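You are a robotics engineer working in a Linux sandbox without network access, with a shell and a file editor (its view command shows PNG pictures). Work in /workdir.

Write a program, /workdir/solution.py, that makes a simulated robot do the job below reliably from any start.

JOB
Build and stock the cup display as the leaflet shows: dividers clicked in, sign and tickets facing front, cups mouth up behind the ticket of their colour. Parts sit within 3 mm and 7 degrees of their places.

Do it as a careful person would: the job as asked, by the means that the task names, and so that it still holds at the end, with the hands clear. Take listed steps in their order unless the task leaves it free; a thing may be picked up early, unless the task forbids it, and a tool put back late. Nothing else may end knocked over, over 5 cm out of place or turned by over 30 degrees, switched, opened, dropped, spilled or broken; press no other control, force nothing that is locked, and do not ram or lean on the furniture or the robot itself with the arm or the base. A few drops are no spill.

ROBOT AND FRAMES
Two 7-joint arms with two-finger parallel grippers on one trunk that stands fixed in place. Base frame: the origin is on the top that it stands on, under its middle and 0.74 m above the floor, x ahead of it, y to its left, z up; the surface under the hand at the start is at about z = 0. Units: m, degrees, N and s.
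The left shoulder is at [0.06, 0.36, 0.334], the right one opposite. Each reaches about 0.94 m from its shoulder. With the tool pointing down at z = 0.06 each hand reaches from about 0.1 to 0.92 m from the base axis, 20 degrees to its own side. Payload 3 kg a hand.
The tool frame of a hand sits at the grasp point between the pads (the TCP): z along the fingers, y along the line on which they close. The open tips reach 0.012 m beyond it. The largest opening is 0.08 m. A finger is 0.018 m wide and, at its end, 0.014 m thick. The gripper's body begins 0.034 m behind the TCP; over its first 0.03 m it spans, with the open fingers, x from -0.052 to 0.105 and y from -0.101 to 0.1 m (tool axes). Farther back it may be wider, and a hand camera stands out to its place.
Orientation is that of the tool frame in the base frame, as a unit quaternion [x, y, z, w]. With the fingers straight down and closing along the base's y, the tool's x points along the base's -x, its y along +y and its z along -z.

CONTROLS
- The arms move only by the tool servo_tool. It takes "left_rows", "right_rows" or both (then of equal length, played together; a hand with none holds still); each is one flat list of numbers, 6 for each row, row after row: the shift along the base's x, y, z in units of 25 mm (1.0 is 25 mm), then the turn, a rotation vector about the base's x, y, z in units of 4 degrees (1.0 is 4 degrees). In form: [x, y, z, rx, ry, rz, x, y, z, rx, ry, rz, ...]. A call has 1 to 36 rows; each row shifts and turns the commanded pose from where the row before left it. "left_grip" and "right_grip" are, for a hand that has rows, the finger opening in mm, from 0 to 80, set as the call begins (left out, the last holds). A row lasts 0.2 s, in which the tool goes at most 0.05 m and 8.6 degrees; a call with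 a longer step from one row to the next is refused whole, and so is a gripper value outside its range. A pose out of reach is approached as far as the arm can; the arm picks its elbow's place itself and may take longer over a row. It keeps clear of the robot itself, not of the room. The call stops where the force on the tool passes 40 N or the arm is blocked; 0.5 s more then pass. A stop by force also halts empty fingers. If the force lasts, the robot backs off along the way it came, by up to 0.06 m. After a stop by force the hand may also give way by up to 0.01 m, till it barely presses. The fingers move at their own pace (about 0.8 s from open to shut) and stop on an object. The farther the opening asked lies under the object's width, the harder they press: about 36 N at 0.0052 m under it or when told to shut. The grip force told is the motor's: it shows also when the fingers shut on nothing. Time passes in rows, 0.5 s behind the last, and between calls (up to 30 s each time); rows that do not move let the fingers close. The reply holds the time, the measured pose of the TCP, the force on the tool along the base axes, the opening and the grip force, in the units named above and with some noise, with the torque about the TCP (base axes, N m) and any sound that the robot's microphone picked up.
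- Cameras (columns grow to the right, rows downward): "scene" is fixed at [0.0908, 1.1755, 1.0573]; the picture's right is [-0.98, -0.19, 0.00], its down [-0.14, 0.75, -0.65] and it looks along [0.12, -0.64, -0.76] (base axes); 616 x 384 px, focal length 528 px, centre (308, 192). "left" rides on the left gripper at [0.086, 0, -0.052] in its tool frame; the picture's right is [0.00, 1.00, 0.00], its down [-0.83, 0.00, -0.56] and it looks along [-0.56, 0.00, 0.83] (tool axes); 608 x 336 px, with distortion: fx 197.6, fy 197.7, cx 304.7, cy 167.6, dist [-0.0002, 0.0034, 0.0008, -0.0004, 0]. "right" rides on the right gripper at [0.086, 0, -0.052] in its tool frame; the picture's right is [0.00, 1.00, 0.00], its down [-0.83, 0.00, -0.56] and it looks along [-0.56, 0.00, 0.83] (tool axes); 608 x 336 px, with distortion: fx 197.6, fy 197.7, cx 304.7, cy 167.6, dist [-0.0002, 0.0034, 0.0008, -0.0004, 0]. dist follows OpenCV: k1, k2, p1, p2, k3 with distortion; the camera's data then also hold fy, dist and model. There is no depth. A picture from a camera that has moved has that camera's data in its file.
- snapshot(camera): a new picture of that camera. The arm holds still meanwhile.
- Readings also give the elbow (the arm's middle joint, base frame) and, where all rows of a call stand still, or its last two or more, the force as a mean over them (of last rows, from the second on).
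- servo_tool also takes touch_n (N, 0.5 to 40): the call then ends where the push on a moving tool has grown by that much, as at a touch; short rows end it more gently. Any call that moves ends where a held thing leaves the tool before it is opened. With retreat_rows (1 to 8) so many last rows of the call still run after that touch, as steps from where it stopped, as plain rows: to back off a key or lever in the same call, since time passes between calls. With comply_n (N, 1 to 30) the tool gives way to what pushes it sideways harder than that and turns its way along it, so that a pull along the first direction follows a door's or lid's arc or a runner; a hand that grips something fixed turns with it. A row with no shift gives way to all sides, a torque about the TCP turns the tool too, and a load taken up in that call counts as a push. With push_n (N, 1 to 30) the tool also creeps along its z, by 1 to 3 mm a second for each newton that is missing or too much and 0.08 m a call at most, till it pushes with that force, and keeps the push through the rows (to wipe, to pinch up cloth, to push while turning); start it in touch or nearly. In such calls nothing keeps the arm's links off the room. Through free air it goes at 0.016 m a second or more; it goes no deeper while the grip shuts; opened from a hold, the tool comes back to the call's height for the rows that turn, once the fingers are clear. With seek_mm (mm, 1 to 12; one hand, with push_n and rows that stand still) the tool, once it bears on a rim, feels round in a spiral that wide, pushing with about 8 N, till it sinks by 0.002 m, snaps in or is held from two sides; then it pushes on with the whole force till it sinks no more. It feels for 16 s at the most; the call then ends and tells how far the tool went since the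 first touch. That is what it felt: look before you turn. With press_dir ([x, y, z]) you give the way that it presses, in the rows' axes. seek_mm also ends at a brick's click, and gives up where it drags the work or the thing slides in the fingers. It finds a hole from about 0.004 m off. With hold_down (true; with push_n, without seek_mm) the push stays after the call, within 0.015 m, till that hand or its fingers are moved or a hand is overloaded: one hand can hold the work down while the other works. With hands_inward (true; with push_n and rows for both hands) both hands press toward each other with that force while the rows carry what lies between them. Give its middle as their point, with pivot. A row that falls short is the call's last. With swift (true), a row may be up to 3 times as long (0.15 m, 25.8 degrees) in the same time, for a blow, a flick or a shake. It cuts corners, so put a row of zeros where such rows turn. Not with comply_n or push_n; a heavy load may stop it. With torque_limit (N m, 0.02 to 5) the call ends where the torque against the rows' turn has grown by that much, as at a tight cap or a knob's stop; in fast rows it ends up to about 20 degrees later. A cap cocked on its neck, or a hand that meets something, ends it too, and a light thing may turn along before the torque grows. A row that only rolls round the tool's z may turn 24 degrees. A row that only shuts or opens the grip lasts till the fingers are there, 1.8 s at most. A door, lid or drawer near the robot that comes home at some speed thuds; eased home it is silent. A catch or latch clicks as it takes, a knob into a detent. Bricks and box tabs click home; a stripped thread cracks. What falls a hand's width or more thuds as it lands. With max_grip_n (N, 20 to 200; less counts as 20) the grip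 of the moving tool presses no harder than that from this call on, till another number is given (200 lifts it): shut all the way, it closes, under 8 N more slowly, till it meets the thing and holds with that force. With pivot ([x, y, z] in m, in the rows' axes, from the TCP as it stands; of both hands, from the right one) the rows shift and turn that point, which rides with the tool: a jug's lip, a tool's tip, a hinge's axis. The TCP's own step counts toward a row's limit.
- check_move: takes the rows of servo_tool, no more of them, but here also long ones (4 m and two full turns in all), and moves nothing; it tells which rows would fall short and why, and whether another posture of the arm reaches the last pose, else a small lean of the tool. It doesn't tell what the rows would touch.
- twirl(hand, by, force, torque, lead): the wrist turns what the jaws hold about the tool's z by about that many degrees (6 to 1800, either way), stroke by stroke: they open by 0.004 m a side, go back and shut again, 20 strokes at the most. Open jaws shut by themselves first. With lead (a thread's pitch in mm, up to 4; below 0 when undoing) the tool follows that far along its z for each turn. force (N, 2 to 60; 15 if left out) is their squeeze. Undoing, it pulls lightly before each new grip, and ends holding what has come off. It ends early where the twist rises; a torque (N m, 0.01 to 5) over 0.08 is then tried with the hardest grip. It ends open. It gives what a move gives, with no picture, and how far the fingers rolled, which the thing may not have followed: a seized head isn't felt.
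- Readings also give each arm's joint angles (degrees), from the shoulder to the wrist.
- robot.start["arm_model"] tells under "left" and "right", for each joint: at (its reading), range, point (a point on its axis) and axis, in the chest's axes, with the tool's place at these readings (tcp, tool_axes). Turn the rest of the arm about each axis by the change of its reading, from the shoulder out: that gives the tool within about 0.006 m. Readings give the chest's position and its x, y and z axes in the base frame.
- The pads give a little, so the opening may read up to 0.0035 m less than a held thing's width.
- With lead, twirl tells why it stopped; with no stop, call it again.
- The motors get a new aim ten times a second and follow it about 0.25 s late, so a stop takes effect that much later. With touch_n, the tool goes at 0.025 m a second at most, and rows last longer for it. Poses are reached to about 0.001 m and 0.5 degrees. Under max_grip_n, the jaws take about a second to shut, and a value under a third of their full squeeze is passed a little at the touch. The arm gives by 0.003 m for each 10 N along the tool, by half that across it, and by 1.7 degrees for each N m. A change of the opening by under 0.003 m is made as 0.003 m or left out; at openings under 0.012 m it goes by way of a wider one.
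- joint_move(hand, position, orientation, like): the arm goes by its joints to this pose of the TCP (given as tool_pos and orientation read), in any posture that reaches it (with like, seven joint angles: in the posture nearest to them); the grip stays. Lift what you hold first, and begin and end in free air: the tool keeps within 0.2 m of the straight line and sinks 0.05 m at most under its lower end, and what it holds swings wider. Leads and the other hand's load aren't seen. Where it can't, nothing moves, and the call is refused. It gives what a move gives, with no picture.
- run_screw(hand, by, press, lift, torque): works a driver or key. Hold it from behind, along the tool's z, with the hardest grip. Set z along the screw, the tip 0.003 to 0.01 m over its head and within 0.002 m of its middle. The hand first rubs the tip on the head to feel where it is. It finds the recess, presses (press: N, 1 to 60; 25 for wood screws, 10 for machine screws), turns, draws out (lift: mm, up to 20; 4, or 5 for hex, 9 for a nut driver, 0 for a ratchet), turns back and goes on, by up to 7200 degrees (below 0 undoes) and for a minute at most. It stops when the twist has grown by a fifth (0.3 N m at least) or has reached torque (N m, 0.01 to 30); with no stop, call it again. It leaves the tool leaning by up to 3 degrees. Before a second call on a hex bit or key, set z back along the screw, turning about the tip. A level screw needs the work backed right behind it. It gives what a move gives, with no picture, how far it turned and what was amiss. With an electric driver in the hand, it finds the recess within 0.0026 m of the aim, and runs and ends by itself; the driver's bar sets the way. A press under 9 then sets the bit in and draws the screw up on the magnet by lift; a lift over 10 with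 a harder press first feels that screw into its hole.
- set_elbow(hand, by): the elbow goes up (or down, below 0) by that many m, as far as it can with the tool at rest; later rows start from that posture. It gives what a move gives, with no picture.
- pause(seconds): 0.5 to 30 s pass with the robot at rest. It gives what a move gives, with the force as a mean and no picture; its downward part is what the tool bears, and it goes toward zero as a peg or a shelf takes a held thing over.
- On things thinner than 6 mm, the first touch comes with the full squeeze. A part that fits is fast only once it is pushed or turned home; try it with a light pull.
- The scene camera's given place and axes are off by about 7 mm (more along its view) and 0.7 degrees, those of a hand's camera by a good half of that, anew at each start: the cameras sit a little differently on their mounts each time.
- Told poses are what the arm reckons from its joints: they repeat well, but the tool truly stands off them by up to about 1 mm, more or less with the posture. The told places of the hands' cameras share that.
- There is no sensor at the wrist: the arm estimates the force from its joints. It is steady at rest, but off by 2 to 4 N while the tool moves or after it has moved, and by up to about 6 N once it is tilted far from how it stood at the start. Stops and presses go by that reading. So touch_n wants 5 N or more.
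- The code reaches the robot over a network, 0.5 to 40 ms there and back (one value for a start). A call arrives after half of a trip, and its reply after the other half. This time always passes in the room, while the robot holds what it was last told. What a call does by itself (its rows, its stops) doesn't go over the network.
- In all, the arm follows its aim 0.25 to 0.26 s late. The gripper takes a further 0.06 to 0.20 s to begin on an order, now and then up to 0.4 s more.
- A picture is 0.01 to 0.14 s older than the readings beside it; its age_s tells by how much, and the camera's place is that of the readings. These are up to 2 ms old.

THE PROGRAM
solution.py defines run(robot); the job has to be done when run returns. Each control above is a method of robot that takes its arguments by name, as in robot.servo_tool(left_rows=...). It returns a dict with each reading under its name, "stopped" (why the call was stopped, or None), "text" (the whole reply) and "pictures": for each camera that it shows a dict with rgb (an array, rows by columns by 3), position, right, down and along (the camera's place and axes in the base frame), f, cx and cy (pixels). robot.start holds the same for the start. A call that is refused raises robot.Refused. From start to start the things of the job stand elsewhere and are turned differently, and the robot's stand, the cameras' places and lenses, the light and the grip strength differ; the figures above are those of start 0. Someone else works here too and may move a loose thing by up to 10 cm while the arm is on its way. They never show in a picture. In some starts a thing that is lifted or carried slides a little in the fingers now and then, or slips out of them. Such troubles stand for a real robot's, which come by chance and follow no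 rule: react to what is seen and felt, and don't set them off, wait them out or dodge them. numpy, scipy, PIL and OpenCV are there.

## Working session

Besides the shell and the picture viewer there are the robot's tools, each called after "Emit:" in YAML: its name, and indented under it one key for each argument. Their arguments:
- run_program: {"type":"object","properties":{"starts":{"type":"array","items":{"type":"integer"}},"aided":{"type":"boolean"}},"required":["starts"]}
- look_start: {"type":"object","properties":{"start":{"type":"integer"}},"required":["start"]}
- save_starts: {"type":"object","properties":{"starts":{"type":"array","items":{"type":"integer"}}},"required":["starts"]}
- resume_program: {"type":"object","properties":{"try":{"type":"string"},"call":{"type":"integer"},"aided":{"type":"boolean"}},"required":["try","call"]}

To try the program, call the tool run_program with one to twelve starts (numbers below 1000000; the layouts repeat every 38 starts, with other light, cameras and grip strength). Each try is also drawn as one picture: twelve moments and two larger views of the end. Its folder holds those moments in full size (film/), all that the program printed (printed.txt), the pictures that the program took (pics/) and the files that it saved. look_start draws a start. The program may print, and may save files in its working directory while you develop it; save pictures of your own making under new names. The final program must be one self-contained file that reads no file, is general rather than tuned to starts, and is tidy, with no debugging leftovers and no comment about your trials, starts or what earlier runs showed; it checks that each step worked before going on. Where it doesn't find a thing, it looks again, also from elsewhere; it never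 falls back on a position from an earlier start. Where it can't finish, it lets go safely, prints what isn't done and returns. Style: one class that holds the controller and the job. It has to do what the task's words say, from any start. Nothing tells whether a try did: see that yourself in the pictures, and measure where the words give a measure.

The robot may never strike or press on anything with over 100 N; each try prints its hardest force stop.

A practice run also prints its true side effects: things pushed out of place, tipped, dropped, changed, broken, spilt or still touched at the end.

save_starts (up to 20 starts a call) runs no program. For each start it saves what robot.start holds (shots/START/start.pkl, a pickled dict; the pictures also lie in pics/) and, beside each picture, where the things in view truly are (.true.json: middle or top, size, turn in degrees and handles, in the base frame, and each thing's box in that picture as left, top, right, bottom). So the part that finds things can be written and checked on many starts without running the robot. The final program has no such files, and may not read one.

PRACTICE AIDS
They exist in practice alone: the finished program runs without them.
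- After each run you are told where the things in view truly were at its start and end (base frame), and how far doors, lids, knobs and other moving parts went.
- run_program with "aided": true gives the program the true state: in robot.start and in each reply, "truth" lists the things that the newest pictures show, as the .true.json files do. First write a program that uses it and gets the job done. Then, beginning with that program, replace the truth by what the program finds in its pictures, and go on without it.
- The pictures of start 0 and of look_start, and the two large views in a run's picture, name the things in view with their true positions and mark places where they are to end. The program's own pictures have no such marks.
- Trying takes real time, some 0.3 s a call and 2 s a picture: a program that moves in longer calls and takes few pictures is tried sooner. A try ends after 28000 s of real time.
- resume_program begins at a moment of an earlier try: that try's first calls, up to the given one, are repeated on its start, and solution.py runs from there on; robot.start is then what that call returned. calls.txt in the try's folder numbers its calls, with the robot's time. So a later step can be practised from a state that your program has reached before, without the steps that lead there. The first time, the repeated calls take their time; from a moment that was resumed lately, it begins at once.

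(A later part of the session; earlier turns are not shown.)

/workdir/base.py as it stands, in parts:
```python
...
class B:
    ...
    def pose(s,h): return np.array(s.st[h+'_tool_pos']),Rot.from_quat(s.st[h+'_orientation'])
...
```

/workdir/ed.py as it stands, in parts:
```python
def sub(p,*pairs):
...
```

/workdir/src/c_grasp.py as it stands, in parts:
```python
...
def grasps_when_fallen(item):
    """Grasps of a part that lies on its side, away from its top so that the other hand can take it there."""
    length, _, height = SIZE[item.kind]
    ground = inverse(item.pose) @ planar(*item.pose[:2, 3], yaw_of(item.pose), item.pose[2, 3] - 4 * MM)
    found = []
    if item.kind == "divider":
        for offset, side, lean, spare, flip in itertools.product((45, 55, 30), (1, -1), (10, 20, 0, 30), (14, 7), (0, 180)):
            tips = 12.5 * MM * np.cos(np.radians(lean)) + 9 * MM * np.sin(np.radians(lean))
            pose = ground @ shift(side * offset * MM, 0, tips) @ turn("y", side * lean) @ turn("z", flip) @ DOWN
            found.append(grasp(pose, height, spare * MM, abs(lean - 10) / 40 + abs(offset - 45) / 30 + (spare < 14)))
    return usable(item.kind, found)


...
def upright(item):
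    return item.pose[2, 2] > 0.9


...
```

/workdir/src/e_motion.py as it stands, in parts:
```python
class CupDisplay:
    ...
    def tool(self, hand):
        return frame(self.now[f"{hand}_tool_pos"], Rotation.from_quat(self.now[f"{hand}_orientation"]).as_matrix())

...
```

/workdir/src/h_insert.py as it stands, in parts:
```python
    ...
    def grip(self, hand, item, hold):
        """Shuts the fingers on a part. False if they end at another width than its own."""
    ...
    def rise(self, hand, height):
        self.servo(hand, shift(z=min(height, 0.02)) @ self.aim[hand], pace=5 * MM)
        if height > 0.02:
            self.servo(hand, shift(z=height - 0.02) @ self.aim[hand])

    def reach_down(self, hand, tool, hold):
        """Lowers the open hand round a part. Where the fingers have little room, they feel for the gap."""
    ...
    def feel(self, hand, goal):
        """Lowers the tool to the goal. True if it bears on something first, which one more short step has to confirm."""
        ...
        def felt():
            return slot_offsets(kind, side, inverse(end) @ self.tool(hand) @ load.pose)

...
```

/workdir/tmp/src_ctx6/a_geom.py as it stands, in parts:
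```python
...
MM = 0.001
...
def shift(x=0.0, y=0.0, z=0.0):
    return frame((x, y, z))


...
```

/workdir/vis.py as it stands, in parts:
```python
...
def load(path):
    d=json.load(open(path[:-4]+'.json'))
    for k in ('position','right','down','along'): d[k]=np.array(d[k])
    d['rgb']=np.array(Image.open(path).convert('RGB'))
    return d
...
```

```bash
cd /workdir && cat src/h_insert.py src/i_job.py; cat probe.py drops.py dev.py
```

```text
    # ------------------------------------------------------------ taking and leaving

    def grip(self, hand, item, hold):
        """Shuts the fingers on a part. False if they end at another width than its own."""
        before = self.opening(hand)
        self.set_opening(hand, 0, max_grip_n=hold.force)
        self.load[hand] = SimpleNamespace(item=item, hold=hold, pose=inverse(hold.pose))
        if not self.holds(hand):
            self.load[hand] = None
            self.set_opening(hand, before)
        return bool(self.load[hand])

    def holds(self, hand):
        width = self.load[hand].hold.width
        return max(width - 12 * MM, width / 2) < self.opening(hand) < width + 2.5 * MM

    def check_load(self, hand):
        if self.load[hand] and not self.holds(hand):
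            item, self.load[hand] = self.load[hand].item, None
            self.things = [other for other in self.things if other is not item]
            self.trouble = self.tool(hand)[:2, 3]
            raise RuntimeError(f"a {item.kind} slipped out of the {hand} hand")

    def rise(self, hand, height):
        self.servo(hand, shift(z=min(height, 0.02)) @ self.aim[hand], pace=5 * MM)
        if height > 0.02:
            self.servo(hand, shift(z=height - 0.02) @ self.aim[hand])

    def reach_down(self, hand, tool, hold):
        """Lowers the open hand round a part. Where the fingers have little room, they feel for the gap."""
        narrow = hold.opening - hold.width < 4 * MM
        for aside in PROBES if narrow else PROBES[:1]:
            goal = tool @ shift(y=aside)
            if not self.servo(hand, shift(z=0.02 if narrow else 0.035) @ goal, touch_n=12):
                return False
            self.servo(hand, goal, touch_n=5 if narrow else 8, pace=3 * MM)
            if norm(self.tool(hand)[:3, 3] - goal[:3, 3]) < 2.5 * MM:
                return True
            if not self.now["stopped"]:
                return False
            self.rise(hand, 4 * MM)
        return False

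    def take_hold(self, plan):
        hand, item, hold = plan.hand, plan.item, plan.hold
        self.trouble = item.pose[:2, 3]
        self.park(OTHER[hand])
        self.set_opening(hand, hold.opening)
        self.travel(hand, plan.joints)
        self.look_again(hand, item)
        if not (self.reach_down(hand, item.pose @ hold.pose, hold) and self.grip(hand, item, hold)):
            self.rise(hand, LIFT[item.kind])
            raise RuntimeError(f"the {hand} hand missed a {item.kind}")

    def pick(self, plan):
        self.take_hold(plan)
        self.rise(plan.hand, LIFT[plan.item.kind])
        self.check_load(plan.hand)

    def drag(self, plan):
        hand, rack = plan.hand, plan.item.stand
        self.take_hold(plan)
        start = self.tool(hand)[:3, 3]
        self.servo(hand, frame(plan.step) @ self.aim[hand], touch_n=12, pace=4 * MM)
        self.move_stand(rack, frame((self.tool(hand)[:3, 3] - start) * (1, 1, 0)) @ rack.pose)
        self.set_opening(hand, plan.hold.release)
        self.load[hand] = None
        self.rise(hand, LIFT[plan.item.kind])

    def hand_over(self, plan):
        giver, taker, second = plan.hand, plan.leave.hand, plan.leave.hold
        self.travel(giver, plan.meeting.give)
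        self.check_load(giver)
        self.set_opening(taker, second.wide)
        self.travel(taker, plan.meeting.take)
        tool = self.tool(giver) @ self.load[giver].pose @ second.pose
        taken = self.servo(taker, tool, touch_n=8, pace=5 * MM) and self.grip(taker, plan.item, second)
        leaving = giver if taken else taker
        if taken:
            self.set_opening(giver, plan.hold.opening)
            self.load[giver] = None
        self.servo(leaving, self.aim[leaving] @ shift(z=-BACK_OFF), pace=0.01)
        self.park(leaving)
        if not taken:
            raise RuntimeError(f"the {taker} hand missed the {plan.item.kind} in the other hand")

    def feel(self, hand, goal):
        """Lowers the tool to the goal. True if it bears on something first, which one more short step has to confirm."""
        while not self.servo(hand, goal, touch_n=5, pace=1.2 * MM):
            here = self.tool(hand)
            if not self.now["stopped"]:
                raise RuntimeError(f"the {hand} arm fell short")
            self.servo(hand, shift(z=-2 * MM) @ here, rest=1)
            self.check_load(hand)
            if here[2, 3] - self.tool(hand)[2, 3] < 1 * MM:
                self.servo(hand, here)
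                return True
            if self.tool(hand)[2, 3] < goal[2, 3]:
                break
        return False

    def insert(self, hand, end, side):
        """Sets one lower corner into the slot, slides it to the slot's end, levels the part and lowers it."""
        load = self.load[hand]
        kind, pitch = load.item.kind, ENTRY_PITCH[load.item.kind]

        def tool_at(along, across, sink, pitch=pitch):
            return end @ pitched(kind, side, along, across, sink, pitch) @ inverse(load.pose)

        def felt():
            return slot_offsets(kind, side, inverse(end) @ self.tool(hand) @ load.pose)

        # The part may have slid in the fingers: a touch beyond the slot's end tells how low it hangs.
        if not self.servo(hand, tool_at(RIM_TOUCH, 0, -20 * MM), touch_n=12):
            raise RuntimeError(f"the {kind} met something above its slot")
        if self.feel(hand, tool_at(RIM_TOUCH, 0, 2.5 * MM)):
            load.pose = load.pose @ shift(z=felt()[2])
        for across in PROBES:
            self.servo(hand, tool_at(*felt()[:2], -3 * MM), tool_at(-ENTRY_INSET, across, -3 * MM), pace=3 * MM)
            if not self.feel(hand, tool_at(-ENTRY_INSET, across, 4 * MM)) or felt()[2] > 2 * MM:
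                break
        else:
            raise RuntimeError(f"the {kind} did not find its slot")
        sink = min(felt()[2] - 0.5 * MM, 3.5 * MM)
        for _ in range(3):
            if felt()[0] < -1.5 * MM:
                self.servo(hand, tool_at(6 * MM, across, sink), touch_n=5, pace=1 * MM)
        along = felt()[0]
        self.servo(hand, tool_at(along, across, sink, 0), pace=2 * MM)
        if kind == "sign":
            # Left upright it might fall back in its wide slot, so it is leant on the front lip.
            across += 3.2 * MM
            self.servo(hand, tool_at(along, across, sink, 0), pace=2 * MM)
        bottom = SLOT_DEPTH - load.hold.drop
        self.feel(hand, tool_at(along - 0.3 * MM, across, bottom + (0 if load.hold.drop else 3 * MM), 0))
        if felt()[2] < bottom - 4 * MM:
            raise RuntimeError(f"the {kind} jams in its slot")

    def click_in(self, hand, leave):
        """Presses on a divider with one shut finger, ever harder, until it is heard to snap home."""
        tool = fingertip_on(leave.end, leave.hold)
        self.set_opening(hand, 0, max_grip_n=200)
        self.servo(hand, shift(z=0.012) @ tool, touch_n=12)
        if self.feel(hand, shift(z=-4 * MM) @ tool):
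            touching = self.tool(hand)
            for depth in np.arange(7, 17, 2) * MM:
                if self.snapped or not self.servo(hand, shift(z=-depth) @ touching, pace=2 * MM, rest=2):
                    break
        self.servo(hand, shift(z=0.05) @ tool, pace=0.01)
        if not self.snapped:
            raise RuntimeError("a divider did not click in")

    def set_down(self, hand, end):
        tool = end @ inverse(self.load[hand].pose)
        if not self.servo(hand, shift(z=0.02) @ tool, touch_n=8, pace=0.01):
            raise RuntimeError("the part met something above its place")
        self.feel(hand, shift(z=-3 * MM) @ tool)

    def put(self, leave):
        hand = leave.hand
        item = self.load[hand].item
        self.travel(hand, leave.joints)
        self.trouble = leave.end[:2, 3]
        self.check_load(hand)
        if leave.side:
            self.insert(hand, leave.end, leave.side)
        else:
            self.set_down(hand, leave.end)
        self.set_opening(hand, leave.opening)
        self.load[hand], item.pose, item.stand = None, leave.end, None
        self.rise(hand, LIFT[item.kind])

    def put_back(self, hand):
        """Frees a hand that could not finish: the part goes back to where it was, or onto a clear spot."""
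        item, hold = self.load[hand].item, self.load[hand].hold
        origin = [] if item.stand else [SimpleNamespace(pose=item.pose, slotted=item.kind == "sign")]
        self.known = {}
        for spot in itertools.chain(origin, self.resting_spots(item)):
            if leave := self.way_to_leave(hand, item, hold, spot):
                return self.put(leave)
        raise RuntimeError(f"there is nowhere to leave the {item.kind}")

    def carry_out(self, plan):
        item, leave = plan.item, plan.leave
        self.pick(plan)
        if plan.meeting:
            self.hand_over(plan)
        self.snapped = False
        self.put(leave)
        final = any(plan.place is place for place in self.places)
        if final and item.kind == "divider" and not self.snapped:
            self.click_in(leave.hand, leave)
        if self.check_placed(leave.hand, item) and final:
            plan.place.item, item.place = item, plan.place

    # ------------------------------------------------------------ the job

    def recover(self):
        """Gets the hands clear and empty, and looks where things are now: round the trouble first, then all over the bench."""
        for hand in HANDS:
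            self.servo(hand, rest=2)
            if self.tool(hand)[2, 3] < 0.1 or self.load[hand]:
                self.rise(hand, 0.05)
            with contextlib.suppress(RuntimeError):
                self.check_load(hand)
            if self.load[hand]:
                self.put_back(hand)
        x, y = self.trouble
        self.take_stock(self.look_round(x, y), (x - 0.16, y - 0.16), (x + 0.16, y + 0.16))
        if self.missing():
            self.take_stock(self.look_over_bench(), *BENCH)

    def do_step(self, kind):
        setbacks = 0
        while any(place.kind == kind and not place.item for place in self.places):
            try:
                drag = kind in ("stop", "ticket") and self.plan_drag(self.rack)
                if drag:
                    self.drag(drag)
                self.carry_out(self.plan_next(kind))
            except RuntimeError as setback:
                print(f"Trying again: {setback}.")
                setbacks += 1
                self.shunned.append(self.last_goal)
                if setbacks > 3:
                    raise
                self.recover()

    def run(self):
        self.survey()
        for kind in KIT:
            self.do_step(kind)
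        for hand in HANDS:
            self.park(hand)
SEEN={}; LIMIT=2500
_look=CupDisplay.look
def look(s,h):
    class R:
        def __getattr__(_,n): return getattr(robot,n)
        def snapshot(_,camera):
            r=robot.snapshot(camera=camera); LAST['keys']=list(r); s.truth=truth_things(truth_of(r))
            for t in truth_of(r): SEEN[(t['name'],tuple(t['centre']))]=t
            return r
    robot,s.robot=s.robot,R()
    try: v=_look(s,h)
    finally: s.robot=robot
    META.append(dict(h=h,opening=v.opening,pose=v.pose.tolist(),tool=v.tool.tolist(),tag=getattr(s,'tag',''),load=s.load[h] and (s.load[h].item.kind,s.load[h].item.colour,s.load[h].pose.tolist()),
                     things=[(t.kind,t.colour,t.pose.tolist(),bool(t.place)) for t in s.things],truth=[(t.kind,t.colour,t.pose.tolist(),t.raw) for t in s.truth]))
    return v
META=[]; LAST={}
def dump():
    import json; json.dump(META,open('meta.json','w'))
def nearest(seen,item,pos):
    c=[t for t in seen if t.kind==item.kind and t.colour==item.colour]
    return min(c,key=lambda t:norm(t.pose[:3,3]-pos),default=None)
def err(seen,item,P=None):
    P=item.pose if P is None else P; t=nearest(seen,item,P[:3,3])
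    if not t or norm(t.pose[:3,3]-P[:3,3])>.03: return None,'?'
    d=P[:3,:3].T@(t.pose[:3,3]-P[:3,3]); return norm(d),f"{mm(d).tolist()} y{(yaw_of(t.pose)-yaw_of(P)+90)%180-90 if item.kind!='cup' else 0:.0f} t{t.raw[1]}".replace(', ',',')
def wrap(name,after,before=None):
    old=getattr(CupDisplay,name)
    def f(s,*a,**k):
        s.tag=name; b=before and before(s,*a); r=old(s,*a,**k); s.result,s.before=r,b; after(s,*a); return r
    setattr(CupDisplay,name,f)
_support=support
def support(*a):
    LAST['share']=r=_support(*a); return r
def after_survey(s):
    T=truth_things(SEEN.values()); E=[err(T,t) for t in s.things if t.kind in KIT]
    log('SURVEY tray',mm(s.tray.pose[:2,3]),'%.2f'%yaw_of(s.tray.pose),'missing',s.missing(),'maxerr',mm(max([e for e,_ in E if e is not None] or [0])),'unmatched',sum(e is None for e,_ in E),'fixtures',len(s.fixtures),'lying',sum(t.kind=='divider' and not upright(t) for t in s.things),f"{s.now['time_s']:.0f}s {_time.time()-T0:.0f}r")
def after_again(s,h,item): log('  seen',item.kind,err(s.truth,item)[1],'share %.2f'%LAST['share'][0])
def after_placed(s,h,item):
    if item.kind in('divider','stop'): s.look(h)
    e,t=err(s.truth,item,s.before); log('  placed',item.kind,t,'fit',mm((inverse(s.before)@item.pose)[:3,3]),'share %.2f'%LAST['share'][0],s.result,'BAD' if e and e>.0027 else ''); dump()
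CupDisplay.look=look
wrap('survey',after_survey); wrap('look_again',after_again); wrap('check_placed',after_placed,lambda s,h,item:item.pose)
_rec=CupDisplay.recover
def recover(s):
    log(f"  RECOVER {s.now['time_s']:.0f}s",_tb.format_exc().splitlines()[-1],(s.now['stopped'] or '')[:90],[(h[0],mm(s.tool(h)[:3,3]),mm(s.opening(h))) for h in HANDS if s.tool(h)[2,3]<.4]); s.tag='recover'; SEEN.clear(); old=list(s.things)
    try: _rec(s)
    finally: dump()
    for t in truth_things(SEEN.values()):
        e=min((norm(o.pose[:3,3]-t.pose[:3,3]) for o in old if o.kind==t.kind),default=1)
        if e>.004: log('    truth',t.kind,t.colour,mm(t.pose[:3,3]),t.raw,'off',mm(e),'now',mm(min((norm(o.pose[:3,3]-t.pose[:3,3]) for o in s.things if o.kind==t.kind),default=1)))
    log('    missing',s.missing())
CupDisplay.recover=recover
_feel=CupDisplay.feel
def feel(s,h,goal):
    c,s.ctx=getattr(s,'ctx',None),None; s.quiet=[]
    try: r=_feel(s,h,goal)
    finally: q,s.quiet,s.ctx=s.quiet,None,c
    if c:
        end,side=c; L=s.load[h]; log('    feel',r,mm(slot_offsets(L.item.kind,side,inverse(end)@s.tool(h)@L.pose)),q)
    else: log('    feel',r,'left',mm(s.tool(h)[2,3]-goal[2,3]),q)
    return r
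CupDisplay.feel=feel
_servo=CupDisplay.servo
def servo(s,h,*poses,**k):
    z=s.tool(h)[2,3]; sn=s.snapped; r=_servo(s,h,*poses,**k); heard=[e for e in extra(s) if 'heard' in e]
    if getattr(s,'quiet',None) is not None:
        if k.get('rest'): s.quiet.append((float(mm(z-s.tool(h)[2,3])),round(s.now[h+'_ft_force'][2])))
        if heard: s.quiet.append(heard)
    elif getattr(s,'tag','')=='click_in' and k.get('rest')==2: log('    press',mm(s.tool(h)[2,3]),np.round(s.now[h+'_ft_force']).astype(int),heard or '')
    elif getattr(s,'ctx',None) and k.get('touch_n')==5:
        end,side=s.ctx; L=s.load[h]; log('    along',r,mm(slot_offsets(L.item.kind,side,inverse(end)@s.tool(h)@L.pose)))
    elif s.now['stopped'] or extra(s): show(s,h,'  !')
    return r
CupDisplay.servo=servo
_insert=CupDisplay.insert
def insert(s,hand,end,side):
    s.ctx=(end,side); p=s.load[hand].pose; L=s.load[hand]
    try: return _insert(s,hand,end,side)
    finally:
        s.ctx=None; d=(inverse(p)@L.pose)[2,3]
        if abs(d)>.002: log('    SLID',mm(d))
CupDisplay.insert=insert
wrap('click_in',lambda *a:None)
_co=CupDisplay.carry_out
def carry_out(s,p):
    if s.now['time_s']>LIMIT: raise SystemExit(LAST['keys'])
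    log(f"[{s.now['time_s']:.0f}s {_time.time()-T0:.0f}r]",desc(p)); return _co(s,p)
CupDisplay.carry_out=carry_out
def run(robot):
    s=CupDisplay(robot); LAST['s']=s
    try:
        s.survey()
        for kind in KIT:
            try: s.do_step(kind)
            except RuntimeError as e: log('GIVE UP',kind,e)
        for h in HANDS: s.park(h)
    except BaseException: log('CRASH',_tb.format_exc()[-700:])
    dump(); log('end',s.now['time_s'],round(_time.time()-T0),'placed',sum(bool(p.item) for p in s.places))
RNG=None
_ho=CupDisplay.hand_over
def hand_over(s,plan):
    old=s.servo; n=[0]
    def servo(h,*poses,**k):
        if k.get('touch_n')==8 and h==plan.leave.hand:
            s.tag='meet'; s.look(h); g=plan.hand; META[-1]['held']=(s.tool(g)@s.load[g].pose).tolist(); META[-1]['giver']=s.tool(g).tolist(); META[-1]['gopen']=s.opening(g)
            log('  meet',err(s.truth,plan.item,s.tool(g)@s.load[g].pose)[1])
        return old(h,*poses,**k)
    s.servo=servo
    try: _ho(s,plan)
    finally: del s.servo
CupDisplay.hand_over=hand_over
def drop(s,kind,mode):
    drag=kind in('stop','ticket') and s.plan_drag(s.rack)
    if drag: s.drag(drag)
    p=s.plan_next(kind); h=p.hand; log(f"[{s.now['time_s']:.0f}s] DROP",mode,desc(p))
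    s.take_hold(p)
    if mode=='lift': s.rise(h,RNG.uniform(.03,.07))
    else:
        s.rise(h,LIFT[kind]); goal=p.leave.joints
        if mode=='carry':
            way=[s.joints(h)]+s.route(h,goal); i=RNG.integers(len(way)-1); goal=way[i]+RNG.uniform(.2,.8)*(way[i+1]-way[i])
        s.travel(h,goal)
    at=s.tool(h)@s.load[h].pose
    s.servo(h,rest=3,opening=p.hold.width+4*MM); s.set_opening(h,p.hold.width+12*MM); s.load[h]=None; s.things=[t for t in s.things if t is not p.item]; s.known={}
    s.rise(h,.05); s.tag='drop'; n=len(META); SEEN.clear()
    s.look_round(*at[:2,3])
    T=truth_things(SEEN.values()); known=[t for t in s.things if t.kind==kind]+DROPPED
    new=[t for t in T if t.kind==kind and t.colour==p.item.colour and all(norm(t.pose[:3,3]-o.pose[:3,3])>.004 for o in known)]
    for m in META[n:]: m['drop']=(kind,p.item.colour,at.tolist(),n); m['raw']=list(SEEN.values())
    log('   from',mm(at[:3,3]),'->',[(mm(t.pose[:3,3]).tolist(),t.raw) for t in new]); DROPPED.extend(new); dump()
    return p
DROPPED=[]
def run(robot):
    global RNG
    s=CupDisplay(robot); RNG=np.random.default_rng(int(abs(robot.start['left_tool_pos'][1])*1e4)+int(robot.start['pictures']['left']['f']*100))
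    try:
        s.survey()
        s.do_step('divider')
        for kind,n in (('stop',3),('ticket',3),('cup',4),('sign',1)):
            for i in range(n):
                try: drop(s,kind,RNG.choice(['lift','lift','carry','above']))
                except RuntimeError as e:
                    log('   fail',e)
                    for h in HANDS:
                        if s.load[h]: s.set_opening(h,.07); s.load[h]=None
                        if s.tool(h)[2,3]<.1: s.rise(h,.05)
    except BaseException: log('CRASH',_tb.format_exc()[-700:])
    dump(); log('end',s.now['time_s'],round(_time.time()-T0))


# ======== development only
import time as _time, pickle as _pickle, traceback as _tb
np.set_printoptions(suppress=True,linewidth=200)
_LOG=None
def log(*a):
    global _LOG
    if _LOG is None: _LOG=open('log.txt','w')
    _LOG.write(' '.join(str(x) for x in a)+'\n'); _LOG.flush()
def mm(v): return (np.asarray(v)*1000).round(1)
def extra(s): return [l[:90] for l in s.now['text'].split('\n') if not l.startswith(('left_','right_','time_s','chest','left joints','right joints','stop'))]
def show(s,h,tag=''):
    d,r=step_between(s.aim[h],s.tool(h))
    log(tag,h[0],mm(s.tool(h)[:3,3]),'e',mm(d),r.round(1),'F',np.round(s.now[h+'_ft_force']).astype(int),'w',mm(s.opening(h)),(s.now['stopped'] or '')[:110],extra(s) or '')
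def truth_of(reply):
    T=reply.get('truth',[]); return T['things'] if isinstance(T,dict) else T
def truth_things(T):
    out=[]
    for t in T:
        n=t['name'];c=t['centre'];col=next((k for k in LANES if k in n),None); it=None
        if 'divider' in n: it=thing('divider',planar(c[0],c[1],t['yaw']+90,c[2])@turn('x',t['tilt']*(t['tilt']>45)))
        elif 'front stop' in n: it=thing('stop',planar(c[0],c[1],t['yaw']+180,c[2]))
        elif 'price ticket' in n: it=thing('ticket',planar(c[0],c[1],t['yaw']+180,c[2]),col)
        elif n=='header sign': it=thing('sign',planar(c[0],c[1],t['yaw']+180,c[2]))
        elif n.startswith('small') and n.endswith('cup'): it=thing('cup',planar(c[0],c[1],0,c[2]),col)
        if it: it.raw=(t['yaw'],t['tilt']); out.append(it)
    return out
def hdesc(h):
    h=SimpleNamespace(**vars(h))
    z=h.pose[:3,2]
    return f"w{h.width*1000:.0f} lean{np.degrees(np.arccos(min(1,-z[2]))):.0f} at{mm(h.pose[:3,3]).astype(int).tolist()} op{h.opening*1000:.0f}".replace(', ',',')
def desc(p):
    if not p: return None
    return f"{p.item.kind} {p.item.colour or ''} {mm(p.item.pose[:2,3])} {p.hand[0]} {hdesc(p.hold)}"+(f" -> {hdesc(p.leave.hold)}" if p.meeting else '')+f" to {mm(p.leave.end[:2,3])} side{p.leave.side} c{p.cost:.1f}"
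def camera_pose(position,azimuth,lean):
    return frame(position)@turn('z',azimuth)@turn('y',34-lean)@DOWN@shift(*-CAMERA[:3,3])
def trace():
    "log every low servo call"
    old=CupDisplay.servo
    def servo(s,hand,*poses,**k):
        r=old(s,hand,*poses,**k); c=getattr(s,'ctx',None)
        if c:
            end,side=c; L=s.load[hand]; P=inverse(end)@s.tool(hand)@L.pose
            log('   ',mm(slot_offsets(L.item.kind,side,P)),'rot',Rotation.from_matrix(P[:3,:3]).as_rotvec(degrees=True).round(1),'F',(end[:3,:3].T@s.now[hand+'_ft_force']).round().astype(int),'w',mm(s.opening(hand)),'seek' if 'seek_mm' in k else '',(s.now['stopped'] or '')[29:60],[e for e in extra(s) if 'heard' in e] or '')
        elif s.now['stopped'] or extra(s): show(s,hand,'  !')
        return r
    CupDisplay.servo=servo
    ins=CupDisplay.insert
    def insert(s,hand,end,side):
        s.ctx=(end,side)
        try: return ins(s,hand,end,side)
        finally: s.ctx=None
    CupDisplay.insert=insert
    co=CupDisplay.carry_out
    def carry_out(s,p):
        log(f"[{s.now['time_s']:.0f}s {_time.time()-T0:.0f}r]",desc(p)); return co(s,p)
    CupDisplay.carry_out=carry_out
T0=_time.time()
def complete(things):
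    "fill in the rack, the holder and cards missing from the truth"
    t=next((t for t in things if t.kind=='ticket'),None)
    if t is None: return things
    R=t.pose@shift(-{'green':1,'red':0,'yellow':-1}[t.colour]*.068,-.024); R[2,3]=0
    new=[thing('ticket',R@shift(k*.068,.024,.023),c) for c,k in (('green',1),('red',0),('yellow',-1))]+[thing('stop',R@shift(k*.068,-.024,.03)) for k in (1,0,-1)]
    keep=[]
    for t in things+new:
        if not any(o.kind==t.kind and norm(o.pose[:3,3]-t.pose[:3,3])<.006 for o in keep): keep.append(t)
    keep.append(thing('rack',R))
    for t in keep:
        if t.kind in('stop','ticket') and np.abs(apply(inverse(R),t.pose[:3,3])[:2]).tolist()<[.08,.03] and abs(apply(inverse(R),t.pose[:3,3])[1])<.03: t.stand=keep[-1]
    for t in things:
        if t.kind=='sign': H=t.pose.copy(); H[2,3]=0; keep.append(thing('holder',H)); break
    return keep
```

```bash
cd /workdir && rm -rf tmp/src_ctx7 && cp -r src tmp/src_ctx7 && cat plantest.py && cat smoke.py && cat ed.py && ls runs | tail -30 | tr '\n' ' '
```

```text
import sys,json,time; sys.path.insert(0,'/workdir')
from solution import *
import solution as S, mock
def load_truth(k):
    T={}
    for c in ['scene','left','right']:
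        for t in json.load(open(f'/workdir/shots/{k}/pics/000_{c}.true.json'))['things']: T[(t['name'],tuple(t['centre']))]=t
    return list(T.values())
def tray_y(things):
    c=sorted((t for t in things if t.kind=='cup' and t.colour=='green'),key=lambda t:t.pose[0,3])[0]
    return .33+round((c.pose[1,3]-.148)/.05)*.05
verbose='-v' in sys.argv
for k in [int(a) for a in sys.argv[1:] if a.isdigit()]:
    m=mock.Mock(S,k); s=CupDisplay(m); s.fixtures=[TABLE,*WALLS]; s.things=complete(truth_things(load_truth(k))); y=tray_y(s.things)
    s.tray=thing('tray',planar(.302,y,0)); s.things.append(s.tray); s.places=places_in(s.tray.pose); s.park('left'); s.park('right'); t0=time.time()
    s.fixtures+=[solid(shift(.615,y+.1,.133)@turn('y',35.6)@shift(.05),(.06,.22,.17))]
    out=[]
    only=[a for a in sys.argv if a in SIZE]
    for kind in KIT:
        o=[]
        if only and kind not in only: s.things=[t for t in s.things if t.kind!=kind or list(KIT).index(kind)>list(KIT).index(only[0])]
        while (not only or kind in only) and any(t.kind==kind and not t.place for t in s.things):
            rack=[t for t in s.things if t.kind=='rack'][0]; d=kind in('stop','ticket') and s.plan_drag(rack)
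            if d: o.append(f'DRAG{mm(d.step[:2])}'); s.move_stand(rack,frame(d.step)@rack.pose)
            try: p=s.plan_next(kind)
            except RuntimeError as e:
                o.append('FAIL'); s.things=[t for t in s.things if t.kind!=kind or t.place]; break
            if verbose: print(desc(p),round(time.time()-t0))
            p.item.pose=p.leave.end; p.item.stand=None
            if any(p.place is q for q in s.places): p.place.item=p.item; p.item.place=p.place; o.append(('H' if p.meeting else '')+('e' if p.leave.hold.drop else '')+'%.1f'%p.cost)
            else: o.append('stand')
        for q in s.places:
            if q.kind==kind and not q.item and not (only and list(KIT).index(kind)>list(KIT).index(only[0])): q.item=thing(kind,q.pose,q.colour); q.item.place=q; s.things.append(q.item)
        out.append(kind[0]+':'+','.join(o))
    print(k,'y%.2f'%y,' '.join(out),'t',round(time.time()-t0),flush=True)
"smoke.py run start: kinematic mock that replays the nearest recorded picture"
import sys,os,inspect; sys.path.insert(0,'/workdir')
import numpy as np, solution as S, mock, data
from sight import told
class M(mock.Mock):
    def snapshot(s,camera):
        T=S.tool_pose(camera,s.q[camera])@S.CAMERA
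        d=min((d for h,d in s.P if h==camera),key=lambda d:np.abs(told(d)-T).sum()+int(d["name"].split("_")[0])*2e-4); '-v' in sys.argv and print(camera,T[:3,3].round(3),told(d)[:3,3].round(3),np.abs(told(d)-T).sum().round(3)); return {'pictures':{camera:d}}
    def servo_tool(s,**k):
        for h in S.HANDS:
            if k.get(h+'_grip')==0:
                f=next((f.frame for f in inspect.stack(0) if f.function=='grip'),None)
                if f: k[h+'_grip']=f.f_locals['hold'].width*1000
        s.st['time_s']+=1
        if k.get('touch_n')==5 and np.random.rand()<.3:
            return s.out('touch')
        r=super().servo_tool(**k); r['text']='heard: snap' if k.get('rest',1) and np.random.rand()<.3 else ''; return r
np.random.seed(1); os.makedirs('/workdir/tmp/smoke',exist_ok=True); os.chdir('/workdir/tmp/smoke')
m=M(S,int(sys.argv[2])); m.P=data.pictures(sys.argv[1]); S.LIMIT=1e9; S.run(m)
def sub(p,*pairs):
    p='/workdir/'+p; s=open(p).read()
    for a,b in pairs:
        if isinstance(a,tuple):
            i=s.index(a[0]); j=s.index(a[1],i) if a[1] else len(s); s=s[:i]+b+s[j:]
        else:
            assert s.count(a)==1,(p,a,s.count(a)); s=s.replace(a,b)
    open(p,'w').write(s)
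031_start11 031_start12 031_start2 031_start3 031_start4 031_start5 031_start6 031_start7 031_start8 031_start9 032_start9 033_start9 034_start0 034_start1 034_start11 034_start12 034_start14 034_start19 034_start3 034_start4 034_start6 034_start8 035_start1 035_start12 035_start19 035_start25 035_start27 035_start32 035_start33 035_start6 
```

```bash
cd /workdir && cat > tmp/e1.py <<'EOF'
from ed import sub
sub('src/c_grasp.py',
 ("itertools.product((45, 55, 30), (1, -1), (10, 20, 0, 30), (14, 7), (0, 180)):","itertools.product((0, 15, 30), (1, -1), (0, 10, 20, 30), (14, 7), (0, 180)):"),
 ("abs(lean - 10) / 40 + abs(offset - 45) / 30 + (spare < 14)","lean / 30 + offset / 20 + (spare < 14)"))
sub('src/h_insert.py',
 ("""        if not (self.reach_down(hand, item.pose @ hold.pose, hold) and self.grip(hand, item, hold)):
""","""        reached = self.reach_down(hand, item.pose @ hold.pose, hold)
        if reached and not upright(item) and self.feel(hand, shift(z=-4 * MM) @ self.aim[hand]):
            self.rise(hand, 0.5 * MM)
        if not (reached and self.grip(hand, item, hold)):
"""),
 ("""        if felt()[2] < bottom - 4 * MM:
""","""        if felt()[2] < (3 * MM if kind == "divider" else max(bottom - 4 * MM, 5.5 * MM)):
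"""),
 ("touching = self.tool(hand)\n","touching = min(self.tool(hand), tool, key=lambda pose: pose[2, 3])\n"),
 ("""            item, self.load[hand] = self.load[hand].item, None
            self.things = [other for other in self.things if other is not item]
            self.trouble = self.tool(hand)[:2, 3]
""","""            item, self.load[hand], self.trouble = self.load[hand].item, None, self.tool(hand)[:2, 3]
"""),
)
EOF
PYTHONPATH=. python3 tmp/e1.py && ./build.sh dev.py && python3 plantest.py 1 3 6 12 19 25 27 32 33 -v divider | grep -- '->\|^[0-9]'
```

```text
divider  [266. 600.] l w46 lean96 at[0,9,-1] op60 -> w4 lean0 at[40,0,14] op20 to [302. 365.] side1 c1.7 4
1 y0.33 d:2.0,2.5,H1.7 s: t: c: s: t 4
divider  [262. 294.] r w46 lean96 at[0,8,0] op53 -> w4 lean36 at[25,0,14] op20 to [302. 165.] side1 c2.2 1
3 y0.13 d:1.9,1.1,H2.2 s: t: c: s: t 1
divider  [307. 152.] r w46 lean96 at[0,8,0] op60 -> w4 lean36 at[25,0,14] op20 to [302. -35.] side1 c1.0 1
6 y-0.07 d:1.1,1.4,H1.0 s: t: c: s: t 1
divider  [292. 297.] r w46 lean96 at[0,8,0] op60 -> w4 lean12 at[40,0,14] op20 to [302.  65.] side1 c1.1 1
12 y0.03 d:1.2,1.0,H1.1 s: t: c: s: t 1
divider  [221. 325.] r w46 lean96 at[0,9,-1] op60 -> w4 lean12 at[25,0,14] op20 to [302. 165.] side1 c1.5 2
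19 y0.13 d:1.1,2.5,H1.5 s: t: c: s: t 2
25 y0.43 d:2.5,3.2,2.8 s: t: c: s: t 7
divider  [279. 303.] r w46 lean96 at[0,8,0] op60 -> w4 lean12 at[40,0,14] op20 to [ 302. -105.] side1 c1.1 1
27 y-0.07 d:1.8,H1.1 s: t: c: s: t 1
divider  [294. 516.] l w46 lean96 at[0,8,0] op60 -> w4 lean12 at[40,0,14] op20 to [302. 335.] side1 c1.8 11
32 y0.23 d:1.9,2.8,2.5,H1.8 s: t: c: s: t 11
33 y0.03 d:1.2,1.0,1.0 s: t: c: s: t 0
```

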